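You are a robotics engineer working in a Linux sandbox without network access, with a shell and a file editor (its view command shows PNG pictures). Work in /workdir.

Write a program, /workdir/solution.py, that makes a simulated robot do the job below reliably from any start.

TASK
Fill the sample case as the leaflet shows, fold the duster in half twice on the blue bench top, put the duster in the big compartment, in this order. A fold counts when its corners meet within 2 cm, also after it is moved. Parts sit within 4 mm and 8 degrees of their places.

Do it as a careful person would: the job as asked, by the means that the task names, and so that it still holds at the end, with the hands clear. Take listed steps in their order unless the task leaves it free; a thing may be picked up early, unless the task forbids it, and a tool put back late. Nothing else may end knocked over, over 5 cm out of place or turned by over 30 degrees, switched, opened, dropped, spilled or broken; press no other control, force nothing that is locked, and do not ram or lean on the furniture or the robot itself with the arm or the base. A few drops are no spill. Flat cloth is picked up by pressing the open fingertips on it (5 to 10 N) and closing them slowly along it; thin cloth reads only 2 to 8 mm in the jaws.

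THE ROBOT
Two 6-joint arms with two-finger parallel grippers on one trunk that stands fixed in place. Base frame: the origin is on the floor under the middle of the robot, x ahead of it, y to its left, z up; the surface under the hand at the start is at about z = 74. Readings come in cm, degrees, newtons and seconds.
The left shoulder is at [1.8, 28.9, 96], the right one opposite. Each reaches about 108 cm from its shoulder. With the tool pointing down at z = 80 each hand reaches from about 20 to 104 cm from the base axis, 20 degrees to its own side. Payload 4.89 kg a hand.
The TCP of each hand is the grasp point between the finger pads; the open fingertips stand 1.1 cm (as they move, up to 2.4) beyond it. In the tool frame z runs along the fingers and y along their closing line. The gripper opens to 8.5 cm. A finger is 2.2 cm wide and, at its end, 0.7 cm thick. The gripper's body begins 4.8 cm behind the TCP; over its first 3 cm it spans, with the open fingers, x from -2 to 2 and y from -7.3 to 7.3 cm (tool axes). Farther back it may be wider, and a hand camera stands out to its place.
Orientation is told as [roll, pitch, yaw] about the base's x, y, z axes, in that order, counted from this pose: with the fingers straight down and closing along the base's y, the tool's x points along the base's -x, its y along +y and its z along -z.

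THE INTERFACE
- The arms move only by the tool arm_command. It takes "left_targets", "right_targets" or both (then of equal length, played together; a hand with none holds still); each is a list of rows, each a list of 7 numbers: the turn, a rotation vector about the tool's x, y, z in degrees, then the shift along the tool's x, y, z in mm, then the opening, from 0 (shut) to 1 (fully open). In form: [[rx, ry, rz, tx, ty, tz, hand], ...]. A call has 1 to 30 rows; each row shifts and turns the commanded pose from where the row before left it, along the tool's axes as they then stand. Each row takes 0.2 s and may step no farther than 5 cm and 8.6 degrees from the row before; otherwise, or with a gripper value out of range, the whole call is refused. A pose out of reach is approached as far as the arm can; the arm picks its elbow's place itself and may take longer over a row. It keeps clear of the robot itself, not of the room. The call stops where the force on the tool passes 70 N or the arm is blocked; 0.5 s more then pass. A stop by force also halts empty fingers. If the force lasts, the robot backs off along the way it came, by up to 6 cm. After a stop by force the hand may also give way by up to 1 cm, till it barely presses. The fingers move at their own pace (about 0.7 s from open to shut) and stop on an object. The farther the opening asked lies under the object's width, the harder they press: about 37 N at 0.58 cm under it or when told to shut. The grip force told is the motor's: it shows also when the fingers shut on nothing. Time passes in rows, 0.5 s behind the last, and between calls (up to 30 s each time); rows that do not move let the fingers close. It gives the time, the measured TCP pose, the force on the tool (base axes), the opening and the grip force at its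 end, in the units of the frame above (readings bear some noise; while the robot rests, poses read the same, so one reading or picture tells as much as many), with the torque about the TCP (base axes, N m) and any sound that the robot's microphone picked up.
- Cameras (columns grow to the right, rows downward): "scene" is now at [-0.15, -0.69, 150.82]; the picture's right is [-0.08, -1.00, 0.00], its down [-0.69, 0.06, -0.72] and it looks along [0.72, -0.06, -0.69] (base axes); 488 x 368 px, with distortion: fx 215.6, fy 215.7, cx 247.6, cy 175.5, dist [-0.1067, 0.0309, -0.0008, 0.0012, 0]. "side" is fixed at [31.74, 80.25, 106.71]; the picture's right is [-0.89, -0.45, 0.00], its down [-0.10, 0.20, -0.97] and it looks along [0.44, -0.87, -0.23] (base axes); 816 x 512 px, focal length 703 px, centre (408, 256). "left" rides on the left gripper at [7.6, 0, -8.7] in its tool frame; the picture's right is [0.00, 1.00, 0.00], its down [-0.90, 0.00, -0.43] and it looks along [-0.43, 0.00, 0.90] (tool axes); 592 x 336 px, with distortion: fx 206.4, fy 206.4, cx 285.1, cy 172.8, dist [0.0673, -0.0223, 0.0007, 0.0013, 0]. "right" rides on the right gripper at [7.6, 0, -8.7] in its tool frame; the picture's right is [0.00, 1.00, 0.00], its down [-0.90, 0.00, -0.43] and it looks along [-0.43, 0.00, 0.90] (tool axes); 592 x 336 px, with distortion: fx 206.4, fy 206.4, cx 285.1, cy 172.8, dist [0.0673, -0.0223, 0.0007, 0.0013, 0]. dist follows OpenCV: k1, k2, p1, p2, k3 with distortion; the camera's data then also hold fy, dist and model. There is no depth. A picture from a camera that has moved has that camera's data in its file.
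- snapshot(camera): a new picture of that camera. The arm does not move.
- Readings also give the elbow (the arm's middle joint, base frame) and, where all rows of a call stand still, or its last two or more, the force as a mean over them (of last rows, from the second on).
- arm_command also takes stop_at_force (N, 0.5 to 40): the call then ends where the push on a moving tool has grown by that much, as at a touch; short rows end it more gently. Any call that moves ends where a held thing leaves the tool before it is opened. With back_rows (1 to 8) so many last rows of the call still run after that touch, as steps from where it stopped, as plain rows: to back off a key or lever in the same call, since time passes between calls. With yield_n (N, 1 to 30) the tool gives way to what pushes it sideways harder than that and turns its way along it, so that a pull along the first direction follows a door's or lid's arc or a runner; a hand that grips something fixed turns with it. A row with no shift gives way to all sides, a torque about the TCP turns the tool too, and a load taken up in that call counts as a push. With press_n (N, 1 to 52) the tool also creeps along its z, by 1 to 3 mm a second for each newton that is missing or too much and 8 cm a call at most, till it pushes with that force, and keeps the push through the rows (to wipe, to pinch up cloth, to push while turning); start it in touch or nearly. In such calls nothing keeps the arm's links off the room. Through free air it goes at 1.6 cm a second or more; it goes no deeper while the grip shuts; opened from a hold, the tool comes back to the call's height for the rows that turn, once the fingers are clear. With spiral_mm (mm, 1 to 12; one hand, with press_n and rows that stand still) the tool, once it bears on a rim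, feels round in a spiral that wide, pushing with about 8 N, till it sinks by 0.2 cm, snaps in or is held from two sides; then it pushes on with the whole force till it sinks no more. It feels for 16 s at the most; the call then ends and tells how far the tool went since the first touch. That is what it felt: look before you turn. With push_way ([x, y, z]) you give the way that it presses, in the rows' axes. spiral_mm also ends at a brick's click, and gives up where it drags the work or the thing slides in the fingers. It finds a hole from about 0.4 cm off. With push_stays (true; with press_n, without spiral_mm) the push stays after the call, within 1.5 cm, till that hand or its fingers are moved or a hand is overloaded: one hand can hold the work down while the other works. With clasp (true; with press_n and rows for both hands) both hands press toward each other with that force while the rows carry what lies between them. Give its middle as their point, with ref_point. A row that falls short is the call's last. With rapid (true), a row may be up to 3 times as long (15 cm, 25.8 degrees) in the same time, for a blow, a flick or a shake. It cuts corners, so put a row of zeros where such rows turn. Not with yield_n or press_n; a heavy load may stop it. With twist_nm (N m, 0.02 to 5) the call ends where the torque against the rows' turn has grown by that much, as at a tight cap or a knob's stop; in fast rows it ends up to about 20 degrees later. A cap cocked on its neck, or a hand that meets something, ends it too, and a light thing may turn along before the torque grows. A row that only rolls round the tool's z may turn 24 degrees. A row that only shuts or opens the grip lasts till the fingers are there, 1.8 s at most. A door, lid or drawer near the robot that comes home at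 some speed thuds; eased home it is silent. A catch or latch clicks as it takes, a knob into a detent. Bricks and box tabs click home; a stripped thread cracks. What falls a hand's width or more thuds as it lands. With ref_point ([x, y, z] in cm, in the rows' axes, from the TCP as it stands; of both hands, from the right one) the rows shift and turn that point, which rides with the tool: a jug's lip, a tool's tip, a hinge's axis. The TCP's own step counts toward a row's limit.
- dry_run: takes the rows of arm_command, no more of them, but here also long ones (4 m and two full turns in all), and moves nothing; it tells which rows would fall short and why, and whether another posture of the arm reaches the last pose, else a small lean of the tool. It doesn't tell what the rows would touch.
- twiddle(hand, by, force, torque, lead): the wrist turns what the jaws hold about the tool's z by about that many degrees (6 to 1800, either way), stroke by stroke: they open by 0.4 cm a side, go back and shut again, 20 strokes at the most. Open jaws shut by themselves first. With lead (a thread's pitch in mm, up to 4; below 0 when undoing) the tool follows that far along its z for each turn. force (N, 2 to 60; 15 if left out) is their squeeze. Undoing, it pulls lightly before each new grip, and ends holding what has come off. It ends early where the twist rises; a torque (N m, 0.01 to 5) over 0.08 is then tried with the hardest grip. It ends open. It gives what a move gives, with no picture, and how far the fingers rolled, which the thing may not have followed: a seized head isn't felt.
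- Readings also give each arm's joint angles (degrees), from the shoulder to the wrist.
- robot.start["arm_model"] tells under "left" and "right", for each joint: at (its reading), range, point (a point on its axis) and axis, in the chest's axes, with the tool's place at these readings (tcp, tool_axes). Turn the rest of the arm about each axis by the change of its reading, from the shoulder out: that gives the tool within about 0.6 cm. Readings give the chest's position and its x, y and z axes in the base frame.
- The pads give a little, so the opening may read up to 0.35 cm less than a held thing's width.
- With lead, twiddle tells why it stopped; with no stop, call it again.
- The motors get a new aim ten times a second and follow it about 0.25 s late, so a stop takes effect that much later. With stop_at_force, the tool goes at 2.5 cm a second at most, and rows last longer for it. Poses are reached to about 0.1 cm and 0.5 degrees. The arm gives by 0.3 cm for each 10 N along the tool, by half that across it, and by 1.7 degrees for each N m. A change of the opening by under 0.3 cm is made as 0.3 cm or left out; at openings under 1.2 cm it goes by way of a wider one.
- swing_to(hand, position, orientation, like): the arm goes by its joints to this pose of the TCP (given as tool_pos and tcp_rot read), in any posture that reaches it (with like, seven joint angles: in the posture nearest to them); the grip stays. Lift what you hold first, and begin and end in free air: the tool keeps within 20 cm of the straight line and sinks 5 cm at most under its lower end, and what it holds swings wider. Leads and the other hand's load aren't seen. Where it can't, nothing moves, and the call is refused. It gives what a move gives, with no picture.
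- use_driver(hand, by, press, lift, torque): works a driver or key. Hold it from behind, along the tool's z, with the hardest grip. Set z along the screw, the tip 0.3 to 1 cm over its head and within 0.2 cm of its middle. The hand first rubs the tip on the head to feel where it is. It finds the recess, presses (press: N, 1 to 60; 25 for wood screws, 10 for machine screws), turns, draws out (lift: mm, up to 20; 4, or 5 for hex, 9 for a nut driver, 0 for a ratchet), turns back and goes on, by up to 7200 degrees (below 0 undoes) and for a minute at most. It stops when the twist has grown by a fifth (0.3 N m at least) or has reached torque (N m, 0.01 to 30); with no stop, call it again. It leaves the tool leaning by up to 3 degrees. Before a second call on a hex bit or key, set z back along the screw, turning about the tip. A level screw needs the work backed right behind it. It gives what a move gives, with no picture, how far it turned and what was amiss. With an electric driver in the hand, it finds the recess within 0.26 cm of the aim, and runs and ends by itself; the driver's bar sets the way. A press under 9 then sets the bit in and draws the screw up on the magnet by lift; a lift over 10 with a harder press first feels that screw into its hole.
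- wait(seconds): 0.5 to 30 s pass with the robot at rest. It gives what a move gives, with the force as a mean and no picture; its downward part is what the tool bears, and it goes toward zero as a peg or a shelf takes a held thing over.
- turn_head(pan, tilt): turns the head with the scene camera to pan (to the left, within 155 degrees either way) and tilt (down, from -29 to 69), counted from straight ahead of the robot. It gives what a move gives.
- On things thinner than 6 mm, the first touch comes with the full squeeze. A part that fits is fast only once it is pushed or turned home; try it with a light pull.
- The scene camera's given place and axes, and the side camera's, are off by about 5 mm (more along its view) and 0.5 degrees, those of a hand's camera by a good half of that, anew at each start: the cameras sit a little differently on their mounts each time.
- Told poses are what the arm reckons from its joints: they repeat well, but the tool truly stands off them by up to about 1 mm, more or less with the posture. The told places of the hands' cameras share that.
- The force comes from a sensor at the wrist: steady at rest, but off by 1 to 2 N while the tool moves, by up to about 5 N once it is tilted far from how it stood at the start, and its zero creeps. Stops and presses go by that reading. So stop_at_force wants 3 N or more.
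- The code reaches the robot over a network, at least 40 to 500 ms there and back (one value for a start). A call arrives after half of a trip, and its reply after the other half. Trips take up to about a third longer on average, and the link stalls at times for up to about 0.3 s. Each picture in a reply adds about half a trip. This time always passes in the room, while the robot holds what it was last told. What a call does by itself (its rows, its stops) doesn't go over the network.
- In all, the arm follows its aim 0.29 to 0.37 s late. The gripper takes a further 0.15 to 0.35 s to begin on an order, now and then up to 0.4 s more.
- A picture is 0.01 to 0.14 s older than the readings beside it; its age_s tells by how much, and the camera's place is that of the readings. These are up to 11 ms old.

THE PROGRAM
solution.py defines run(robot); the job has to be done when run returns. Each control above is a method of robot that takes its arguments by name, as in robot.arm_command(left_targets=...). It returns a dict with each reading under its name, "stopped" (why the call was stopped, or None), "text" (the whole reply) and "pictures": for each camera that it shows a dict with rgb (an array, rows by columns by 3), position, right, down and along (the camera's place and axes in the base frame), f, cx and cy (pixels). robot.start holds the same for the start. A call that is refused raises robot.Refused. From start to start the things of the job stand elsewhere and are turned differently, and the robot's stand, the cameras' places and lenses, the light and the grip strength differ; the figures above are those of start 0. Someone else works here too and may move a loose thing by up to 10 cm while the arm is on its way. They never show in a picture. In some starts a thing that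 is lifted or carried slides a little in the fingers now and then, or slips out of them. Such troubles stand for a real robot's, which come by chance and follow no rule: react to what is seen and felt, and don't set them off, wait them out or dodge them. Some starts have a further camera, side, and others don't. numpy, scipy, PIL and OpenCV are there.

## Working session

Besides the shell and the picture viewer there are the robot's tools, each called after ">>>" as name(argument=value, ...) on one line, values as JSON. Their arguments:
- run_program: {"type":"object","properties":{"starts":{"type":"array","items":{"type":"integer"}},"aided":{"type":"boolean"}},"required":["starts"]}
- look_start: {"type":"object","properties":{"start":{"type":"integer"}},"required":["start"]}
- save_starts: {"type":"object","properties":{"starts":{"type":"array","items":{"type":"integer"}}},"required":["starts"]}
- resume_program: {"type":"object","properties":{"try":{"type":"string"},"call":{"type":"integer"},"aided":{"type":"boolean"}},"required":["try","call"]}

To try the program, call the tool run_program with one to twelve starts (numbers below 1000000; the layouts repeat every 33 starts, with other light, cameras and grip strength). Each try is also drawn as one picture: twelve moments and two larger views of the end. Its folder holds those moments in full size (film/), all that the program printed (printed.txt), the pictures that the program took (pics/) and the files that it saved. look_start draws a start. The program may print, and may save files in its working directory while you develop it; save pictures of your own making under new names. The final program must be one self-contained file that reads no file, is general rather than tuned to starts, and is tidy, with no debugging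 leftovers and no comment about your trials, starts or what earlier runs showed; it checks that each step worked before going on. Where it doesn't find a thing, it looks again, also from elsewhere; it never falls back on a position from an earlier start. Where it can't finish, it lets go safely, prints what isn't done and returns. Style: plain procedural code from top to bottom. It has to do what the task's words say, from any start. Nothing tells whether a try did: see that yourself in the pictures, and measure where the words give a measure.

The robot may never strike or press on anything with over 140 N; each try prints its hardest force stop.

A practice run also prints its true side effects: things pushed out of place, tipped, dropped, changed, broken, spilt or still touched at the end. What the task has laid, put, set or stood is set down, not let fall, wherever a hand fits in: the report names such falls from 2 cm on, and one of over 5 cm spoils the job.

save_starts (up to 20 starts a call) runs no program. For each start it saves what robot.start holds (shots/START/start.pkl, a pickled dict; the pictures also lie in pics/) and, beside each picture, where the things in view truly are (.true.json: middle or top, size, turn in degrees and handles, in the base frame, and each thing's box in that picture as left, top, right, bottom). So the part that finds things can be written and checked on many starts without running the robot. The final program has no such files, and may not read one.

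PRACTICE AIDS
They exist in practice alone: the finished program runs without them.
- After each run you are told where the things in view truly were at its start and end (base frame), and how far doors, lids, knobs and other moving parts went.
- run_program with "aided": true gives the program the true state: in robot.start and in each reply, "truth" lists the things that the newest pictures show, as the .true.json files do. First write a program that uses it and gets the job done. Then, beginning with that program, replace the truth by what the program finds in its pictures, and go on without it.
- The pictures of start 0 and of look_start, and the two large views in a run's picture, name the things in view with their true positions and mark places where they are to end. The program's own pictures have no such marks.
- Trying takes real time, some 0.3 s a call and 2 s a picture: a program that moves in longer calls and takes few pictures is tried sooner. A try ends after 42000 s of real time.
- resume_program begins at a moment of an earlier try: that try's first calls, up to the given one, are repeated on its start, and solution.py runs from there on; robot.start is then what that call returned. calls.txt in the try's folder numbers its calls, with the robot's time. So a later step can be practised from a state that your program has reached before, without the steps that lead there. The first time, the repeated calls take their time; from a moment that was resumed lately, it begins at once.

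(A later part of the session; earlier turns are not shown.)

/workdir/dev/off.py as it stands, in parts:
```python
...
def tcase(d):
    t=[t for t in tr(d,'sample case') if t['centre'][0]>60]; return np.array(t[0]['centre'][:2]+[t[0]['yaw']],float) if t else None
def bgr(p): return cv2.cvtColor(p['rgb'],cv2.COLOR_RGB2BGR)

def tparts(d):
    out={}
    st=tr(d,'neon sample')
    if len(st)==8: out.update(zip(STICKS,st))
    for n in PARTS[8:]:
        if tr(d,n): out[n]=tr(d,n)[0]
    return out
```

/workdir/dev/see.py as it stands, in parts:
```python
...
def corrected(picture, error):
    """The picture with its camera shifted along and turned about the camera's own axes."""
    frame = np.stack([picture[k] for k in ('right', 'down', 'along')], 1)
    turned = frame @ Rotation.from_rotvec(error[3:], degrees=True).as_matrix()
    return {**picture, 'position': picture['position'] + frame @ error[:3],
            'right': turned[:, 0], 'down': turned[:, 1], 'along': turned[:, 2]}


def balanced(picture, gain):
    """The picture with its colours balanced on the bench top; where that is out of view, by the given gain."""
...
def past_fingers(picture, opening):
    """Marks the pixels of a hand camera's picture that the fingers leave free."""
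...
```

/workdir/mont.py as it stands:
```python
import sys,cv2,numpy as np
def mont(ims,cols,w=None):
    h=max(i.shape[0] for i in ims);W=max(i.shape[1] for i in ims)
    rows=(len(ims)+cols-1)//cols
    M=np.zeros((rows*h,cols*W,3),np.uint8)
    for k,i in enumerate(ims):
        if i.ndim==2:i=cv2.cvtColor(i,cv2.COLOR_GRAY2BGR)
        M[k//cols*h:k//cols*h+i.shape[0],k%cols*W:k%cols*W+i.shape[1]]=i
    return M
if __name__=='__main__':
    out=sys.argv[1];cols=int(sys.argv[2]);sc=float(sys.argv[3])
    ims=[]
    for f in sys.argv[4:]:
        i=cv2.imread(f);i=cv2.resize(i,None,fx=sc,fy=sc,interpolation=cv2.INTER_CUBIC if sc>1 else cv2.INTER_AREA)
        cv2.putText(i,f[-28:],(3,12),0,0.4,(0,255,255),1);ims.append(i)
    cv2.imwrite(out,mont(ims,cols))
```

```bash
cd /workdir; for s in 3 7 15 17 22 24 25 26; do echo == $s; grep -E "^[a-z]|outcome|check|relay" runs/009_start$s/log.txt | awk '/^(red|orange|yellow|green|blue|purple|pink|white|battery|remote)/{printf "\n%s ", $1; next} /outcome/{printf "%s ", $2; next} /check/{printf "chk(%s,%s) ", $2,$3; next} /relay/{printf "relay "; next} {printf "\n%s", substr($0,1,100)}' | awk '{k=$1; if(k==last){printf " | %s", substr($0,length(k)+1)} else {printf "\n%s", $0}; last=k}' | cut -c1-260; echo; done
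```

```text
== 3
 | 
calibrate left 3 [83.21, 12.68, 266.96] [0.03, -0.18, 0.0, 0.03, -0.02, 0.01] 1.0 |  right 2 [83.19, 12.63, 267.04] [-0.11, 0.08, 0.32, -0.06, -0.18, -0.08] 1.0
red in chk(0.84,0.0) 
orange in chk(0.96,0.0) 
yellow  |  in chk(0.99,0.0) 
green relay  |  in chk(0.93,0.0) 
blue in chk(0.88,0.0) 
purple relay  |  in chk(0.96,0.0) 
pink in chk(1.0,0.0) 
white held  |  held  |  in chk(0.53,0.0) 
battery in chk(0.94,5.98)  |  relay  |  in chk(0.94,5.93)  |  relay  |  in chk(0.94,5.82)  |   |   |  
remote relay  |  in chk(0.65,0.19)  |  relay  |  in chk(0.62,0.0) 
final [0.6, 0.87, 0.96, 0.76, 0.61, 0.72, 0.98, 0.67, 0.92, 0.73]
battery relay  |  relay  |  in chk(0.93,5.86)  |  relay  |  in chk(0.95,5.75)  |  relay  |  in chk(0.95,5.7)  |  relay 
final [0.6, 0.89, 0.96, 0.76, 0.62, 0.71, 1.0, 0.71, 0.03, 0.74]
battery in chk(0.94,5.99)  |  relay  |  in chk(0.94,6.15)  |  relay  |  in chk(0.95,6.0)  |  relay  |  in chk(0.95,6.04)  |  relay 
final [0.62, 0.86, 0.97, 0.78, 0.6, 0.73, 0.99, 0.7, 0.0, 0.73]
left over ['battery pack'] 1279.9 3583

== 7
 | 
calibrate left 3 [80.01, -8.86, 106.98] [0.09, 0.05, 0.09, 0.1, 0.25, 0.09] 1.0 |  right 3 [80.13, -8.82, 106.79] [-0.19, 0.17, -0.01, 0.02, 0.12, 0.02] 1.0
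red  |  in chk(0.96,0.0) 
orange in chk(0.91,0.0) 
yellow in chk(0.96,0.0) 
green in chk(0.91,0.0) 
blue in chk(0.87,0.0) 
purple in chk(0.88,0.0) 
pink in chk(1.0,0.0) 
white in chk(0.71,0.0) 
battery in chk(0.94,6.39)  |  relay  |  relay  |  in chk(0.97,5.69)  |  relay  |  in chk(0.97,5.81)  |  relay  |  relay 
remote in chk(0.65,0.0) 
final [0.8, 0.87, 0.97, 0.85, 0.82, 0.9, 1.0, 0.78, 0.13, 0.72]
battery in chk(0.81,9.32)  |  relay  |  relay  |  in chk(0.87,7.0)  |  relay  |  relay  |  relay  |  in chk(0.81,9.61) 
final [0.8, 0.87, 0.93, 0.87, 0.82, 0.88, 1.0, 0.79, 0.96, 0.72]
battery relay  |  relay  |  in chk(0.93,5.9)  |  relay  |  in chk(0.93,6.05)  |   |   |  
final [0.82, 0.87, 0.95, 0.86, 0.81, 0.9, 1.0, 0.78, 0.95, 0.73]
left over ['battery pack'] 1102.9 3000

== 15
 | 
calibrate left 3 [79.45, 2.37, 3.72] [0.14, -0.22, -0.49, 0.27, 0.02, -0.01] 1.0 |  right 3 [79.51, 2.46, 3.26] [0.09, -0.16, -0.14, -0.36, 0.3, 0.12] 1.0
red in chk(0.87,0.0) 
orange  |  in chk(0.99,0.0) 
yellow in chk(0.85,0.0) 
green in chk(0.96,0.0) 
blue in chk(0.87,0.0) 
purple relay  |  in chk(0.9,0.0) 
pink relay  |  in chk(0.99,0.0) 
white in chk(0.65,0.0) 
battery relay  |  relay  |  relay  |  relay  |  relay  |  relay  |  relay  |  relay 
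remote relay  |  relay  |  relay  |  relay  |  relay  |  relay  |  relay  |  relay 
final [0.0, 0.0, 0.0, 0.0, 0.0, 0.0, 0.0, 0.43, 0.0, 0.0]
red relay  |  relay  |  in chk(0.84,0.0) 
orange relay  |  relay  |  relay  |  relay  |  relay  |  relay  |  relay  |  relay 
yellow relay  |  relay  |  relay  |  relay  |  relay  |  relay  |  relay  |  relay 
green relay  |  relay  |  relay  |  relay  |  relay  |  relay  |  relay  |  relay 
blue relay  |  relay  |  relay  |  relay  |  relay  |  relay  |  relay  |  relay 
purple relay  |  relay  |  relay  |  relay  |  relay  |  relay  |  relay  |  relay 
pink relay  |  relay  |  relay  |  relay  |  relay  |  relay  |  relay  |  relay 
battery in chk(0.95,5.78)  |  relay  |  in chk(0.96,5.53)  |  relay  |  in chk(0.93,6.04)  |   |   |  
remote relay  |  in chk(0.68,0.0) 
final [0.73, 0.85, 0.88, 0.74, 0.61, 0.69, 1.0, 0.0, 0.98, 0.79]
orange relay  |  relay  |  relay  |  relay  |  relay  |  relay  |  relay  |  relay 
yellow relay  |  relay  |  relay  |  relay  |  relay  |  relay  |  relay  |  relay 
green relay  |  in chk(0.9,0.0) 
blue relay  |  relay  |  relay  |  relay  |  relay  |  relay  |  relay  |  relay 
purple relay  |  relay  |  relay  |  relay  |  relay  |  relay  |  relay  |  relay 
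pink relay  |  relay  |  relay  |  in chk(1.0,0.0) 
white  |  relay  |  in chk(0.75,0.0) 
battery relay  |  in chk(0.94,5.4)  |  relay  |   |   |   |   |  
final [0.7, 0.84, 0.85, 0.73, 0.62, 0.62, 1.0, 0.64, 0.97, 0.78]
left over ['orange', 'yellow', 'blue', 'purple', 'battery pack'] 3522.2 10580

== 17
 | 
calibrate left 3 [82.16, -0.55, 92.32] [-0.16, 0.41, 0.17, -0.06, 0.44, 0.06] 1.0 |  right 3 [82.26, -0.57, 92.66] [-0.15, 0.06, 0.47, -0.15, 0.05, -0.05] 1.0
red in chk(0.92,0.0) 
orange in chk(0.93,0.0) 
yellow  |  in chk(0.95,0.0) 
green in chk(0.9,0.0) 
blue in chk(0.9,0.0) 
purple in chk(0.87,0.0) 
pink in chk(1.0,0.01) 
white in chk(0.7,0.0) 
battery relay  |  lost  |  relay  |  relay  |  in chk(0.96,6.08)  |  relay  |  relay  |  lost 
remote in chk(0.69,0.0) 
final [0.76, 0.91, 0.94, 0.86, 0.77, 0.84, 1.0, 0.79, 0.67, 0.75]
battery relay  |  relay  |  relay  |  relay  |  in chk(0.65,4.43)  |  relay  |  in chk(0.65,4.4)  |  relay 
final [0.77, 0.89, 0.92, 0.84, 0.75, 0.8, 1.0, 0.77, 0.72, 0.75]
battery relay  |  in chk(0.64,4.17)  |  relay  |  relay  |  in chk(0.94,6.25)  |  relay  |  relay  |  in chk(0.96,6.05) 
final [0.75, 0.89, 0.93, 0.86, 0.77, 0.82, 1.0, 0.78, 0.99, 0.75]
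left over ['battery pack'] 955.9 2682

== 22
 | 
calibrate left 3 [77.34, 7.66, 186.22] [0.16, -0.35, 0.41, -0.34, -0.14, -0.06] 1.0 |  right 3 [77.4, 7.72, 186.32] [0.07, -0.34, 0.59, -0.37, -0.17, -0.08] 1.0
red  |  in chk(0.89,0.0) 
orange in chk(0.96,0.0) 
yellow lost  |  relay  |  in chk(0.96,0.0) 
green in chk(0.97,0.0) 
blue in chk(0.87,0.0) 
purple in chk(0.95,0.0) 
pink in chk(0.98,0.0) 
white in chk(0.59,0.0) 
battery in chk(0.9,5.52)  |  relay  |  in chk(0.92,5.93)  |   |   |   |   |  
remote in chk(0.63,0.0) 
final [0.63, 0.87, 0.93, 0.82, 0.7, 0.8, 1.0, 0.82, 0.95, 0.68]
battery  |   |   |   |   |   |   |  
final [0.64, 0.87, 0.94, 0.83, 0.71, 0.8, 1.0, 0.82, 0.94, 0.68]
battery  |   |   |   |   |   |   |  
final [0.63, 0.88, 0.91, 0.84, 0.71, 0.81, 0.99, 0.82, 0.94, 0.68]
left over ['battery pack'] 475.1 1238

== 24
 | 
calibrate left 3 [86.86, 3.26, 262.15] [-0.09, -0.11, -0.06, 0.15, -0.01, 0.06] 1.0 |  right 3 [86.9, 3.34, 262.42] [-0.26, 0.03, 0.18, -0.12, 0.33, -0.12] 1.0
red relay  |  in chk(0.85,0.0) 
orange relay  |  lost  |  relay  |  in chk(0.96,0.0) 
yellow in chk(0.95,3.89)  |  relay  |  in chk(0.98,0.0) 
green relay  |  in chk(0.92,0.0) 
blue relay  |  in chk(0.86,0.0) 
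purple relay  |  in chk(0.93,0.0) 
pink held  |  relay  |  in chk(0.99,0.0) 
white held  |  in chk(0.61,0.0) 
battery in chk(0.92,5.38)  |  relay  |  lost  |   |  relay  |   |  relay  |  
remote held  |  relay  |  in chk(0.65,0.0) 
final [0.58, 0.88, 0.9, 0.74, 0.64, 0.76, 0.99, 0.67, 0.6, 0.68]
battery  |   |   |   |   |   |   |  
final [0.59, 0.86, 0.92, 0.78, 0.64, 0.76, 0.99, 0.6, 0.6, 0.67]
battery  |   |   |   |   |   |   |  
final [0.58, 0.85, 0.79, 0.76, 0.65, 0.76, 0.99, 0.62, 0.6, 0.68]
left over ['battery pack'] 965.4 2597

== 25
 | 
calibrate left 3 [80.95, -5.02, 175.43] [-0.04, -0.03, -0.55, -0.35, 0.12, -0.0] 1.0 |  right 3 [81.07, -5.0, 175.19] [-0.28, -0.04, 0.21, -0.05, 0.06, 0.01] 1.0
red relay  |  in chk(0.89,0.0) 
orange in chk(0.93,0.0) 
yellow in chk(0.99,0.0) 
green relay  |  held  |  in chk(0.87,0.0) 
blue in chk(0.93,0.0) 
purple in chk(0.94,0.0) 
pink in chk(0.99,0.0) 
white in chk(0.63,0.0) 
battery in chk(0.88,4.53)  |  relay  |  lost  |  in chk(0.89,5.47)  |  relay  |  in chk(0.9,5.47)  |  relay  |  in chk(0.91,5.88) 
remote in chk(0.62,0.0) 
final [0.75, 0.84, 0.97, 0.82, 0.83, 0.94, 1.0, 0.85, 0.92, 0.65]
battery relay  |  in chk(0.82,6.52)  |  relay  |  lost  |   |   |   |  
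final [0.76, 0.86, 0.98, 0.86, 0.82, 0.96, 0.99, 0.84, 0.12, 0.64]
battery  |   |   |   |   |   |   |  
final [0.73, 0.84, 0.97, 0.86, 0.82, 0.93, 0.99, 0.85, 0.11, 0.66]
left over ['battery pack'] 786.0 2143

== 26
 | 
calibrate left 3 [81.94, 8.42, 267.53] [0.19, -0.22, -0.08, -0.12, 0.04, 0.16] 1.0 |  right 3 [81.97, 8.44, 267.48] [0.2, 0.23, 0.17, 0.17, 0.06, -0.09] 1.0
red relay  |  in chk(0.91,0.0) 
orange relay  |  in chk(0.95,0.0) 
yellow in chk(0.97,0.0) 
green relay  |  in chk(0.92,0.0) 
blue in chk(0.86,0.0) 
purple in chk(0.9,0.0) 
pink in chk(1.0,0.0) 
white held  |  held  |  held  |  held  |  held  |  in chk(0.0,6.74)  |  relay  |  held 
battery relay  |  in chk(0.96,5.81)  |   |   |   |   |   |  
remote in chk(0.67,0.0) 
final [0.65, 0.87, 0.96, 0.85, 0.74, 0.94, 0.99, 0.0, 0.89, 0.66]
white held  |  held  |  held  |  in chk(0.57,0.01) 
battery relay  |  in chk(0.95,5.75)  |  relay  |  in chk(0.95,5.81)  |   |  relay  |  in chk(0.96,5.32)  |  
final [0.66, 0.88, 0.96, 0.83, 0.72, 0.87, 0.99, 0.69, 0.9, 0.66]
battery relay  |  in chk(0.97,5.6)  |   |   |   |  relay  |  in chk(0.96,5.6)  |  
final [0.66, 0.92, 0.94, 0.78, 0.72, 0.81, 1.0, 0.68, 0.91, 0.69]
left over ['battery pack'] 1541.0 4296
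```

```bash
cd /workdir; cat dev/off.py vw.py; grep -n -A60 "^battery" runs/009_start15/log.txt | cut -c1-200 | head -90
```

```text
import pickle,glob,os,sys,time
sys.path.insert(0,'/workdir')
from mont import mont
exec(open('/workdir/dev/const.py').read()); exec(open('/workdir/dev/core.py').read()); exec(open('/workdir/dev/see.py').read()); exec(open('/workdir/dev/parts.py').read())
def log(*a): pass
np.set_printoptions(precision=2,suppress=True,linewidth=200)
DEBUG=0
def shots(run,n=999):
    out=[]; G={}
    for f in sorted(glob.glob(f'/workdir/runs/{run}/s[0-9]*.pkl')):
        d=pickle.load(open(f,'rb')); d['cam']=f[:-4].split('_')[-1]; d['file']=os.path.basename(f); out.append(d)
        if len(out)<=n: d['pic']=balanced(d['pic'],G.get(d['cam'],np.ones(3,np.float32))); G[d['cam']]=d['pic']['gain']; d['pic']['shown']=past_fingers(d['pic'],d['now'].get(d['cam']+'_finger_gap',0))
    return out
def tr(d,name): return [t for t in d['now'].get('truth') or [] if t['name']==name]
def tcase(d):
    t=[t for t in tr(d,'sample case') if t['centre'][0]>60]; return np.array(t[0]['centre'][:2]+[t[0]['yaw']],float) if t else None
def bgr(p): return cv2.cvtColor(p['rgb'],cv2.COLOR_RGB2BGR)

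def tparts(d):
    out={}
    st=tr(d,'neon sample')
    if len(st)==8: out.update(zip(STICKS,st))
    for n in PARTS[8:]:
        if tr(d,n): out[n]=tr(d,n)[0]
    return out
# usage: vw.py out cols width idxlist run1 run2 ...   (idx among the pictures taken after the start; 'all' or python slices)
import sys,cv2,glob,os,numpy as np
from mont import mont
out,cols,w,idx=sys.argv[1],int(sys.argv[2]),int(sys.argv[3]),sys.argv[4]
if os.path.exists(out): os.remove(out)
ims=[]
for r in sys.argv[5:]:
    fs=[f for f in sorted(glob.glob(f'{r}/pics/*.png')) if not os.path.basename(f).startswith('000')]
    sel=[]
    for t in idx.split(','):
        if t=='all': sel+=fs
        elif ':' in t: sel+=fs[slice(*[int(x) if x else None for x in t.split(':')])]
        elif -len(fs)<=int(t)<len(fs): sel.append(fs[int(t)])
        else: sel.append(None)
    for f in sel:
        if f is None: ims.append(np.zeros((10,w,3),np.uint8)); continue
        i=cv2.imread(f); i=cv2.resize(i,(w,int(i.shape[0]*w/i.shape[1])),interpolation=cv2.INTER_AREA if w<i.shape[1] else cv2.INTER_CUBIC)
        cv2.putText(i,os.path.basename(r)+' '+os.path.basename(f)[:-4],(3,12),0,0.4,(0,0,255),1); ims.append(i)
cv2.imwrite(out,mont(ims,cols)); print(len(ims))
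135:battery pack [91.22, -32.95, 74.0, 79.39, -0.0] #203 317.5
136-   case [85.36, 2.34, 2.63] 0.75 [-0.0, -0.0, 0.0, 0.0, -0.0, -0.0]
137-   relay ('right', np.float64(79.38950493719501), 0, 0) None
138:battery pack [91.18, -32.94, 74.0, 78.92, -0.01] #206 324.4
139-   case [85.39, 2.34, 2.52] 0.75 [0.0, 0.0, -0.0, 0.0, -0.0, -0.0]
140-   relay ('right', np.float64(78.92152617497574), 0, 0) None
141:battery pack [91.19, -32.97, 74.0, 79.79, -0.0] #208 349.0
142-   case [85.36, 2.33, 2.58] 0.75 [-0.0, -0.0, 0.0, 0.0, -0.0, -0.0]
143-   relay ('right', np.float64(79.78995086226436), 0, 0) None
144:battery pack [91.17, -32.97, 74.0, 80.42, -0.01] #210 374.4
145-   case [85.4, 2.33, 2.59] 0.75 [-0.0, -0.0, 0.0, 0.0, -0.0, -0.0]
146-   relay ('right', np.float64(80.4188139704744), 0, 0) None
147:battery pack [91.24, -32.99, 74.0, 80.33, -0.0] #212 405.4
148-   case [85.38, 2.31, 2.54] 0.75 [-0.0, -0.0, 0.0, 0.0, -0.0, -0.0]
149-   relay ('right', np.float64(80.33156036867733), 0, 0) None
150:battery pack [91.2, -32.99, 74.0, 79.48, -0.01] #214 435.7
151-   case [85.42, 2.31, 2.46] 0.75 [-0.0, -0.0, 0.0, 0.0, -0.01, -0.0]
152-   relay ('right', np.float64(79.47755277600967), 0, 0) None
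153:battery pack [91.21, -32.98, 74.0, 79.54, -0.0] #216 466.3
154-   case [85.39, 2.35, 2.56] 0.75 [-0.0, -0.0, 0.0, 0.0, -0.0, -0.0]
155-   relay ('right', np.float64(79.53905142321527), 0, 0) None
156:battery pack [91.21, -32.94, 74.0, 81.58, -0.0] #218 497.3
157-   case [85.37, 2.3, 2.47] 0.75 [-0.0, -0.0, 0.0, 0.0, -0.01, -0.0]
158-   relay ('right', np.float64(81.58454315933878), 0, 0) None
159-remote [100.5, -25.68, 74.0, 107.76, 0.0] #220 524.7
160-   case [85.39, 2.32, 2.6] 0.75 [-0.0, -0.0, 0.0, 0.0, -0.0, -0.0]
161-   relay ('right', np.float64(137.7587089517983), -20, 0) None
162-remote [100.5, -25.68, 74.0, 107.76, 0.0] #222 551.4
163-   case [85.38, 2.34, 2.66] 0.75 [-0.0, -0.0, 0.0, 0.0, -0.0, -0.0]
164-   relay ('right', np.float64(137.7587089517983), -20, 0) None
165-remote [100.5, -25.68, 74.0, 107.76, 0.0] #224 578.6
166-   case [85.38, 2.31, 2.44] 0.75 [-0.0, -0.0, 0.0, 0.0, -0.01, -0.0]
167-   relay ('right', np.float64(137.7587089517983), -20, 0) None
168-remote [100.5, -25.68, 74.0, 107.76, 0.0] #226 607.9
169-   case [85.38, 2.34, 2.53] 0.75 [-0.0, -0.0, 0.0, 0.01, -0.0, -0.0]
170-   relay ('right', np.float64(137.7587089517983), -20, 0) None
171-remote [100.5, -25.68, 74.0, 107.76, 0.0] #228 634.1
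172-   case [85.39, 2.32, 2.46] 0.75 [-0.0, -0.0, 0.0, 0.0, -0.01, -0.0]
173-   relay ('right', np.float64(137.7587089517983), -20, 0) None
174-remote [100.5, -25.68, 74.0, 107.76, 0.0] #230 664.1
175-   case [85.38, 2.35, 2.6] 0.75 [-0.0, -0.0, 0.0, 0.01, -0.0, -0.0]
176-   relay ('right', np.float64(137.7587089517983), -20, 0) None
177-remote [100.5, -25.68, 74.0, 107.76, 0.0] #232 688.8
178-   case [85.4, 2.3, 2.44] 0.76 [-0.0, -0.0, 0.0, 0.0, -0.01, -0.0]
179-   relay ('right', np.float64(137.7587089517983), -20, 0) None
180-remote [100.5, -25.68, 74.0, 107.76, 0.0] #234 715.8
181-   case [85.38, 2.32, 2.51] 0.75 [-0.0, -0.0, 0.0, 0.0, -0.01, -0.0]
182-   relay ('right', np.float64(137.7587089517983), -20, 0) None
183-   case [85.37, 2.48, 3.42] 0.64 [-0.0, 0.0, 0.0, -0.0, -0.0, 0.0]
184-   case [85.37, 2.47, 3.38] 0.64 [0.0, -0.0, -0.0, 0.0, 0.0, -0.0]
185-final [0.0, 0.0, 0.0, 0.0, 0.0, 0.0, 0.0, 0.43, 0.0, 0.0]
186-   case [85.77, 2.3, 0.82] 0.57 [-0.0, -0.01, 0.01, -0.01, -0.06, -0.04]
187-   case [86.0, 2.54, 3.02] 0.68 [-0.0, -0.0, 0.01, -0.02, -0.02, -0.02]
188-   case [85.73, 2.22, 1.33] 0.49 [0.0, -0.0, 0.0, 0.02, -0.07, -0.05]
189-   spot case [79.54, 1.98, 3.33] 0.61 0.82
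190-   case [79.31, 1.61, 3.29] 0.71 [-0.01, -0.14, 0.2, 0.17, -0.18, -0.11]
191-red [67.26, 10.81, 75.3, 92.83, -0.0] #246 775.0
192-   case [79.34, 1.99, 3.17] 0.82 [-0.01, -0.08, 0.13, 0.08, -0.1, -0.06]
193-   relay ('left', np.float64(272.82680616014494), 0, 0) [68.0, 23.99, 74.0, 0.0, 0.0]
194-   seen [67.2, 11.91, 74.51, 93.39, -0.04] for [67.26, 10.81, 75.3, 92.83, -0.0]
195-   touch 1.04
196-   case [79.45, 1.77, 3.15] 0.83 [-0.0, -0.07, 0.1, 0.09, -0.13, -0.08]
197-red [67.44, 10.89, 75.3, 92.98, -0.0] #257 798.7
198-   case [79.37, 1.99, 3.23] 0.85 [-0.01, -0.07, 0.1, 0.06, -0.09, -0.06]
199-   relay ('left', np.float64(362.9761784036607), 0, 0) [68.0, 23.99, 74.0, 0.0, 0.0]
200-   seen [67.08, 11.75, 74.49, 93.79, -0.01] for [67.44, 10.89, 75.3, 92.98, -0.0]
201-   touch 0.79
202-   gap 7.73
203-red [68.0, 23.99, 74.0, 0.0, 0.0] #271 826.1
204-   way ('left', 0) (np.float64(273.23423091733446), 9.0)
205-   seen [67.92, 23.73, 73.99, 179.67, 0.07] for [68.0, 23.99, 74.0, 0.0, 0.0]
206-   touch 0.01
207-   gap 1.15
208-   case [79.36, 2.29, 3.97] 0.64 [-0.0, 0.06, -0.12, 0.09, -0.08, -0.04]
209-   in hand [0.1, -0.06, -0.04] [0.19, 0.91] 0.81 0.7
210-   entry [-0.03, 0.02]
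211-   dipped [0.04, -0.06] [-0.1, -0.5, 0.4]
212-   half [0.3, -3.4, 0.2]
213-   depth 0.61 0.11 [0.1, -0.8, 0.6]
214-   outcome in
215-   case [79.21, 2.31, 3.93] 0.71 [0.0, 0.05, -0.1, 0.07, -0.06, -0.03]
216-   check 0.84 0.0
--
568:battery pack [91.19, -32.97, 74.0, 79.19, -0.01] #967 2126.4
569-   way ('right', 5) (np.float64(93.15538004783205), 9.0)
570-   seen [91.42, -33.13, 74.0, 80.48, 0.02] for [91.19, -32.97, 74.0, 79.19, -0.01]
571-   touch -0.07
572-   gap 3.0
573-   case [79.75, 2.08, 3.17] 0.94 [0.0, 0.02, -0.04, 0.01, -0.02, -0.01]
574-   in hand [0.17, 0.02, -0.06] [-0.02, 0.82] 1.0 0.81
```

```bash
cd /workdir; grep -A14 "^white" runs/009_start26/log.txt | cut -c1-170 | head -90; grep -h -B8 "outcome held" runs/009_start{3,24,25}/log.txt | grep -E "in hand|dipped|depth|stopped|outcome|way" | cut -c1-150
```

```text
white [80.72, -10.01, 74.0, 175.46, 0.02] #193 339.2
   way ('right', 15) (np.float64(357.4839337395721), 9.0)
   seen [81.42, -10.08, 74.0, 175.06, 0.01] for [80.72, -10.01, 74.0, 175.46, 0.02]
   touch -0.05
   gap 1.15
   case [81.93, 8.31, 267.31] 1.0 [0.0, -0.01, 0.01, -0.01, -0.0, -0.0]
   in hand [0.08, -0.03, -0.08] [0.04, -6.27] 0.74 0.57
   entry [0.0, -0.02]
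   dipped [0.02, -0.03] [-0.1, 0.2, 0.9]
   case [81.92, 8.33, 267.32] 1.0 [0.0, -0.02, 0.01, -0.0, -0.0, -0.0]
   in hand [0.37, 0.05, 0.02] [0.04, 0.87] 0.46 0.55
   entry [-0.01, 0.02]
   dipped [0.01, 0.03] [0.4, 0.4, 1.6]
   case [81.91, 8.31, 267.29] 1.0 [-0.0, -0.0, 0.0, -0.01, -0.0, -0.0]
   in hand [0.11, -0.04, 0.03] [0.07, 1.73] 0.54 0.59
--
white [80.68, -10.0, 74.0, 174.99, 0.03] #224 386.5
   way ('right', 15) (np.float64(357.5487680582692), 9.0)
   seen [81.37, -10.02, 74.0, 174.86, 0.03] for [80.68, -10.0, 74.0, 174.99, 0.03]
   touch -0.05
   gap 1.15
   case [81.92, 8.34, 267.33] 1.0 [0.0, -0.0, 0.0, 0.0, -0.0, -0.0]
   in hand [0.12, 0.02, -0.07] [0.0, -5.65] 0.72 0.57
   entry [0.07, -0.01]
   dipped [0.06, 0.01] [0.0, 0.1, 1.3]
   case [81.92, 8.34, 267.32] 1.0 [0.0, 0.0, -0.0, -0.01, -0.0, -0.0]
   in hand [0.15, 0.03, 0.02] [0.03, 2.87] 0.54 0.58
   entry [-0.01, -0.01]
   dipped [-0.03, -0.02] [0.0, 0.2, 1.5]
   case [81.92, 8.35, 267.27] 1.0 [-0.0, -0.0, 0.0, -0.01, -0.01, -0.01]
   in hand [0.01, -0.01, -0.03] [0.09, -0.44] 0.69 0.59
--
white [80.71, -9.95, 74.0, 175.29, 0.02] #256 441.2
   way ('right', 15) (np.float64(357.54880320724084), 9.0)
   seen [81.35, -9.97, 74.0, 174.89, 0.01] for [80.71, -9.95, 74.0, 175.29, 0.02]
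   touch -0.04
   gap 1.15
   case [81.93, 8.32, 267.37] 1.0 [-0.0, -0.0, 0.0, -0.01, -0.0, -0.0]
   in hand [0.1, -0.1, -0.1] [0.0, -5.89] 0.69 0.57
   entry [-0.05, -0.05]
   dipped [-0.03, -0.03] [0.5, 0.3, 0.9]
   case [81.91, 8.35, 267.32] 1.0 [-0.0, 0.0, -0.0, -0.01, -0.01, -0.01]
   in hand [0.37, 0.03, 0.03] [0.04, 2.09] 0.49 0.59
   entry [0.02, 0.03]
   dipped [0.01, 0.04] [0.2, 0.1, 2.4]
   case [81.93, 8.33, 267.35] 1.0 [-0.0, -0.0, 0.0, -0.01, -0.01, -0.01]
   in hand [-0.03, -0.01, -0.05] [0.05, -1.62] 0.67 0.58
--
white [80.63, -9.96, 74.0, 175.05, 0.02] #288 493.6
   way ('right', 15) (np.float64(357.5781331504002), 9.0)
   seen [81.36, -10.0, 74.0, 174.88, 0.01] for [80.63, -9.96, 74.0, 175.05, 0.02]
   touch 0.0
   gap 1.15
   case [81.93, 8.34, 267.36] 1.0 [0.0, -0.01, 0.01, -0.01, -0.01, -0.01]
   in hand [-0.01, -0.02, -0.13] [-0.02, -6.27] 0.72 0.56
   entry [0.04, -0.01]
   dipped [0.05, 0.0] [0.2, 0.7, 1.2]
   case [81.89, 8.34, 267.29] 1.0 [-0.0, -0.01, 0.01, -0.0, -0.0, -0.0]
   in hand [0.38, 0.02, 0.02] [0.07, 1.06] 0.49 0.56
   entry [0.09, 0.0]
   dipped [0.08, 0.0] [0.1, 0.3, 2.3]
   case [81.91, 8.33, 267.35] 1.0 [-0.0, -0.01, 0.01, -0.01, -0.0, -0.0]
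   in hand [0.1, 0.0, 0.02] [0.07, 2.95] 0.59 0.59
--
white [80.56, -9.94, 74.0, 175.14, 0.03] #320 545.4
   way ('right', 15) (np.float64(357.5560435579165), 9.0)
   seen [81.3, -9.96, 74.0, 174.84, 0.01] for [80.56, -9.94, 74.0, 175.14, 0.03]
   touch -0.02
   gap 1.15
   case [81.93, 8.32, 267.31] 1.0 [0.0, -0.0, 0.0, -0.01, -0.0, -0.0]
   in hand [0.13, 0.06, -0.06] [0.06, -5.48] 0.77 0.57
   entry [0.06, -0.04]
   dipped [0.02, -0.01] [0.1, 0.4, 1.0]
   case [81.94, 8.32, 267.33] 1.0 [-0.0, -0.01, 0.01, -0.01, -0.0, -0.0]
   in hand [0.29, -0.03, 0.06] [0.06, 4.59] 0.49 0.59
   entry [0.08, -0.04]
   dipped [0.09, -0.02] [0.3, 0.0, 1.9]
   case [81.94, 8.37, 266.99] 0.8 [0.0, 0.03, -0.03, -0.02, -0.01, -0.01]
   in hand [-0.27, 0.01, -0.14] [0.05, -6.71] 0.72 0.57
--
white [80.45, -9.86, 74.0, 174.82, 0.03] #352 598.4
   way ('right', 15) (np.float64(357.59307674705593), 9.0)
   seen [80.41, -9.85, 74.0, 174.68, 0.01] for [80.45, -9.86, 74.0, 174.82, 0.03]
   touch -0.01
   gap 1.15
   case [81.91, 8.35, 267.37] 1.0 [-0.0, -0.0, 0.01, -0.0, -0.0, -0.0]
   in hand [0.09, 0.04, -0.05] [-0.01, 2.48] 0.76 0.46
   entry [-0.05, -0.01]
   dipped [0.08, -0.02] [0.3, 0.0, 1.1]
   half [2.4, 0.4, 1.8]
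   dipped [0.04, -0.02] [0.4, 0.7, -0.4]
   in hand [0.34, 0.02, 0.09] [-0.08, 6.47] 0.59 0.67
   dipped [0.03, -0.01] [-0.2, 0.4, 0.9]
   in hand [0.14, 0.03, 0.11] [-0.02, 6.29] 0.35 0.64
   outcome held
   in hand [0.54, 0.07, 0.05] [0.03, 4.9] 0.51 0.67
   dipped [0.02, 0.02] [0.6, 0.2, 0.4]
   in hand [0.4, -0.07, 0.07] [-0.02, 5.15] 0.34 0.63
   outcome held
   in hand [0.2, 0.04, -0.03] [-0.02, 1.71] 0.76 0.97
   stopped: stopped in row 3 (right hand): the held thing left the tool
   dipped [0.05, 0.01] [-0.6, -1.2, 2.9]
   in hand [0.41, 0.11, -0.02] [-0.01, 0.09] 0.17 0.43
   outcome held
   dipped [-0.0, 0.03] [-1.0, -3.1, 1.6]
   in hand [-0.46, -0.04, 0.19] [0.11, 9.22] 0.72 0.52
   dipped [0.06, -0.01] [-1.0, -2.9, 2.5]
   depth 0.12 2.4 [-1.4, -2.4, 2.6]
   outcome held
   in hand [0.09, -0.0, -0.09] [-0.09, 0.67] 0.57 0.48
   dipped [0.02, -0.0] [0.4, -1.8, 2.8]
   in hand [0.03, 0.01, -0.06] [-0.05, 0.12] 0.55 0.47
   dipped [0.01, -0.02] [-0.8, -1.7, 2.5]
   outcome held
   way ('right', 0) (np.float64(445.08053415254403), 9.0)
   outcome held
```

```bash
cd /workdir; sed -n 118,136p runs/009_start15/log.txt | cut -c1-170; ls runs/009_start15/*.pkl | sed -n 30,42p; ls runs/009_start26/*.pkl | sed -n 30,44p; ls runs/009_start22/*.pkl | sed -n 34,44p
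```

```text
   case [79.41, 2.27, 3.61] 1.0 [0.0, 0.02, -0.05, 0.03, -0.03, -0.01]
   check 0.99 0.0
white [64.27, -38.41, 74.0, 101.86, 0.02] #183 285.9
   way ('left', 25) (np.float64(273.6078259668791), 9.0)
   seen [64.2, -38.66, 74.0, 102.0, 0.01] for [64.27, -38.41, 74.0, 101.86, 0.02]
   touch -0.0
   gap 1.15
   case [84.84, 2.72, 3.57] 0.76 [-0.0, 0.03, -0.02, -0.02, -0.0, 0.0]
   in hand [-0.03, 0.01, -0.11] [0.23, 0.74] 0.79 0.46
   entry [-0.0, 0.03]
   dipped [-0.0, 0.01] [0.8, -0.1, 0.5]
   half [0.8, -0.1, 0.0]
   depth 1.06 0.14 [0.8, -0.6, 0.6]
   outcome in
   case [85.24, 2.63, 3.75] 0.5 [-0.0, 0.0, -0.01, -0.0, 0.0, 0.0]
   case [84.85, 2.6, 3.9] 0.61 [0.0, 0.0, 0.0, -0.0, -0.0, 0.0]
   check 0.65 0.0
battery pack [91.22, -32.95, 74.0, 79.39, -0.0] #203 317.5
   case [85.36, 2.34, 2.63] 0.75 [-0.0, -0.0, 0.0, 0.0, -0.0, -0.0]
runs/009_start15/s1036_right.pkl
runs/009_start15/s1048_right.pkl
runs/009_start15/s1055_right.pkl
runs/009_start15/s1064_right.pkl
runs/009_start15/s1066_right.pkl
runs/009_start15/s1068_right.pkl
runs/009_start15/s1070_right.pkl
runs/009_start15/s1072_right.pkl
runs/009_start15/s1074_right.pkl
runs/009_start15/s1076_right.pkl
runs/009_start15/s1079_left.pkl
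runs/009_start15/s1082_right.pkl
runs/009_start15/s1084_right.pkl
runs/009_start26/s165_left.pkl
runs/009_start26/s174_left.pkl
runs/009_start26/s177_right.pkl
runs/009_start26/s184_right.pkl
runs/009_start26/s193_right.pkl
runs/009_start26/s195_right.pkl
runs/009_start26/s202_right.pkl
runs/009_start26/s206_right.pkl
runs/009_start26/s210_right.pkl
runs/009_start26/s214_right.pkl
runs/009_start26/s224_left.pkl
runs/009_start26/s227_right.pkl
runs/009_start26/s234_right.pkl
runs/009_start26/s238_right.pkl
runs/009_start26/s242_right.pkl
runs/009_start22/s178_right.pkl
runs/009_start22/s180_right.pkl
runs/009_start22/s187_right.pkl
runs/009_start22/s196_right.pkl
runs/009_start22/s198_right.pkl
runs/009_start22/s205_right.pkl
runs/009_start22/s214_right.pkl
runs/009_start22/s216_right.pkl
runs/009_start22/s218_right.pkl
runs/009_start22/s220_right.pkl
runs/009_start22/s223_left.pkl
```

```bash
cd /workdir; sed -i "s/for f in sorted(glob.glob(f'\/workdir\/runs\/{run}\/s\[0-9\]\*.pkl')):/for f in sorted(glob.glob(f'\/workdir\/runs\/{run}\/s[0-9]*.pkl'),key=lambda f:int(os.path.basename(f)[1:].split('_')[0])):/" dev/off.py
cat >> dev/off.py <<'E'
def shot(run,n):
    f=glob.glob(f'/workdir/runs/{run}/s{n:03d}_*.pkl')[0]; d=pickle.load(open(f,'rb')); d['cam']=f[:-4].split('_')[-1]
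    p=d['pic']
    if d['cam'] in d['error']: p=corrected(p,d['error'][d['cam']])
    d['pic']=balanced(p,np.ones(3,np.float32)); d['pic']['shown']=past_fingers(d['pic'],d['now'].get(d['cam']+'_finger_gap',0)); return d
def nums(run): return sorted(int(os.path.basename(f)[1:].split('_')[0]) for f in glob.glob(f'/workdir/runs/{run}/s[0-9]*.pkl'))
E
cat > tmp/a.py <<'E'
exec(open('/workdir/dev/off.py').read())
print([n for n in nums('009_start15') if 180<n<210])
ims=[]
for r,n in [('009_start15',183),('009_start15',192),('009_start15',203),('009_start26',195),('009_start26',202),('009_start26',206),('009_start22',214),('009_start22',205)]:
    n=min(nums(r),key=lambda k:abs(k-n))
    d=shot(r,n); print(r,n,tcase(d),d['case'],tparts(d).get('white',{}).get('centre'))
    ims.append(bgr(d['pic']))
cv2.imwrite('tmp/a.png',mont(ims,2))
E
python3 tmp/a.py
```

```text
[183, 185, 192, 201, 203, 206, 208]
009_start15 183 [79.5  2.2  4. ] [79.52  2.25  3.44] [64.3, -38.7, 74.8]
009_start15 192 [79.5  2.2  4. ] [79.41  2.27  3.61] [90.2, 13.4, 78.1]
009_start15 203 [79.5  2.2  4. ] [84.84  2.72  3.57] [95.7, 13.8, 74.8]
009_start26 195 [ 81.8   8.4 -92. ] [ 81.96   8.39 267.48] [80.6, -10.0, 74.8]
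009_start26 202 [ 81.8   8.4 -92. ] [ 81.96   8.39 267.48] [91.0, -3.5, 78.2]
009_start26 206 [ 81.8   8.4 -92. ] [ 81.93   8.31 267.31] [90.8, -3.6, 78.3]
009_start22 214 [  77.4    7.5 -174. ] [ 77.29   7.63 186.19] [67.1, -4.2, 75.3]
009_start22 205 [  77.4    7.5 -174. ] [ 77.23   7.45 186.  ] [67.1, -4.1, 75.3]
```

View /workdir/tmp/a.png

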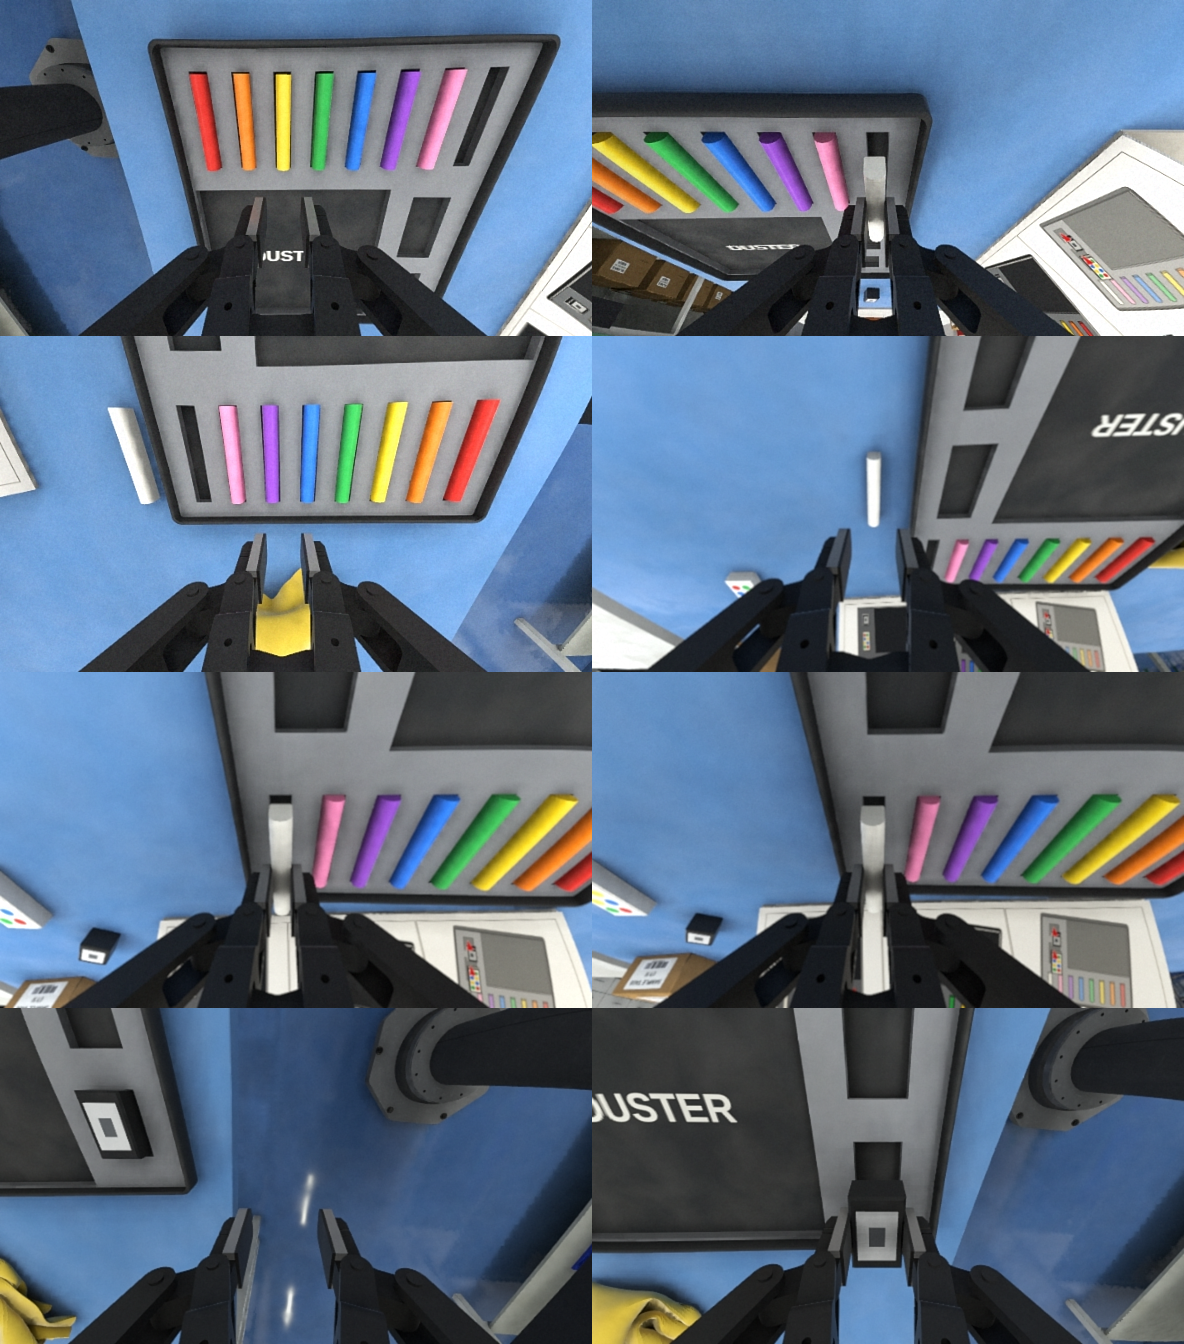

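```bash
cd /workdir; cat > tmp/a.py <<'E'
exec(open('/workdir/dev/off.py').read())
for r in ('009_start24','009_start25'):
    last=None
    for n in nums(r):
        d=pickle.load(open(glob.glob(f'runs/{r}/s{n:03d}_*.pkl')[0],'rb')); t=tcase(d)
        if t is not None:
            if last is not None and abs(t-last).max()>1.1: print(r,n,last,t)
            last=t
E
python3 tmp/a.py; grep -A22 "^yellow" runs/009_start24/log.txt | head -30 | cut -c1-150; grep -h -B6 "outcome lost" runs/009_start*/log.txt | grep -vE "case|seen" | cut -c1-120 | head -50; grep -h "stopped" runs/009_start*/log.txt | sed 's/row [0-9]*//' | sort | uniq -c
```

```text
009_start24 517 [ 86.4   3.4 -97. ] [ 85.6  -4.3 -87. ]
009_start25 101 [ 81.   -5.1 175. ] [ 74.9  -3.3 159. ]
yellow [77.38, -23.07, 74.0, 15.4, -0.02] #110 202.0
   way ('left', 30) (np.float64(352.41162313196526), -9.0)
   seen [77.35, -23.25, 74.0, 15.06, 0.01] for [77.38, -23.07, 74.0, 15.4, -0.02]
   touch -0.03
   gap 1.16
   case [86.91, 3.38, 262.41] 1.0 [0.0, 0.06, -0.04, -0.13, 0.0, 0.0]
   in hand [0.23, 0.09, -0.08] [-0.27, 1.29] 0.85 0.82
   entry [0.02, -0.06]
   dipped [0.01, 0.04] [-0.3, -0.2, -0.5]
   half [-0.3, 0.3, -0.7]
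   depth 0.23 -0.31 [-0.4, -0.7, -1.0]
   case [86.89, 3.38, 262.39] 0.99 [0.0, 0.05, -0.03, -0.15, -0.0, -0.0]
   in hand [0.07, -0.03, -0.05] [-0.25, -0.6] 0.85 0.86
   entry [-0.07, -0.01]
   dipped [0.04, 0.01] [-0.1, -0.7, -1.0]
   half [-0.3, -0.2, -0.7]
   depth 0.36 -0.01 [-0.6, -0.8, -1.1]
   outcome in
   case [86.92, 3.3, 262.44] 0.98 [0.0, -0.05, 0.03, -0.08, -0.03, -0.04]
   check 0.95 3.89
   case [86.69, 3.19, 262.72] 0.98 [-0.0, -0.02, 0.03, 0.01, -0.02, -0.01]
yellow [97.08, 6.69, 75.3, 173.12, 0.05] #138 243.7
   case [86.63, 3.36, 262.78] 1.0 [-0.0, -0.01, 0.02, 0.02, 0.0, 0.0]
   relay ('left', np.float64(353.11851103156584), 20, 0) [76.0, 25.36, 74.0, 0.0, 0.0]
   seen [97.6, 7.03, 74.5, 171.85, -0.04] for [97.08, 6.69, 75.3, 173.12, 0.05]
   touch 0.73
   gap 1.16
yellow [76.0, 25.36, 74.0, 0.0, 0.0] #152 271.5
   way ('left', 20) (np.float64(352.7759160103582), 9.0)
   seen [75.92, 25.36, 74.0, -0.09, -0.05] for [76.0, 25.36, 74.0, 0.0, 0.0]
   in hand [0.04, -0.01, -0.02] [-0.05, 0.1] 0.93 0.85
   entry [0.04, -0.01]
   dipped [-0.08, 0.01] [-0.5, 0.2, -2.3]
   half [-0.6, 0.1, -2.2]
   depth 0.19 -0.22 [-0.8, -0.5, -2.3]
   stopped: stopped in row 2 (left hand): the held thing left the tool
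   outcome lost
--
battery pack [86.0, 19.29, 74.0, 0.0, 0.0] #290 469.4
   way ('left', 10) (np.float64(362.75686437423485), 9.0)
   touch -0.12
   gap 2.99
   stopped: stopped in row 4 (left hand): the held thing left the tool
   outcome lost
--
yellow [65.56, -15.94, 74.0, 17.72, -0.01] #64 103.4
   way ('right', 0) (np.float64(456.2253747895152), 9.0)
   touch -0.01
   gap 1.16
   stopped: stopped in row 11 (right hand): the held thing left the tool
   outcome lost
--
orange [74.0, -18.7, 74.0, 30.0, 0.0] #65 122.4
   way ('left', 20) (np.float64(352.7055668117409), 9.0)
   touch -0.02
   gap 1.16
   stopped: stopped in row 11 (left hand): the held thing left the tool
   outcome lost
--
battery pack [70.0, -14.59, 74.0, 0.0, 0.0] #411 697.6
   way ('right', 0) (np.float64(352.73367784913137), 9.0)
   touch 0.02
   gap 3.0
   stopped: stopped in row 4 (right hand): the held thing left the tool
   outcome lost
--
battery pack [70.0, 22.59, 74.0, 0.0, 0.0] #247 423.1
   way ('left', 0) (np.float64(429.1536473041115), 9.0)
   touch -0.01
   gap 3.0
   stopped: stopped in row 5 (left hand): the held thing left the tool
   outcome lost
--
battery pack [70.0, 22.15, 74.0, 0.0, 0.0] #445 747.4
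   way ('left', 0) (np.float64(429.81312483081206), 9.0)
   touch 0.01
   gap 3.0
   stopped: stopped in row 10 (left hand): the held thing left the tool
   outcome lost
     12    stopped: stopped in  (left hand): the force on the tool passed its limit at 70 N (the readings are from 
      1    stopped: stopped in  (left hand): the force on the tool passed its limit at 85 N (the readings are from 
     20    stopped: stopped in  (left hand): the held thing left the tool
      5    stopped: stopped in  (right hand): the held thing left the tool
```

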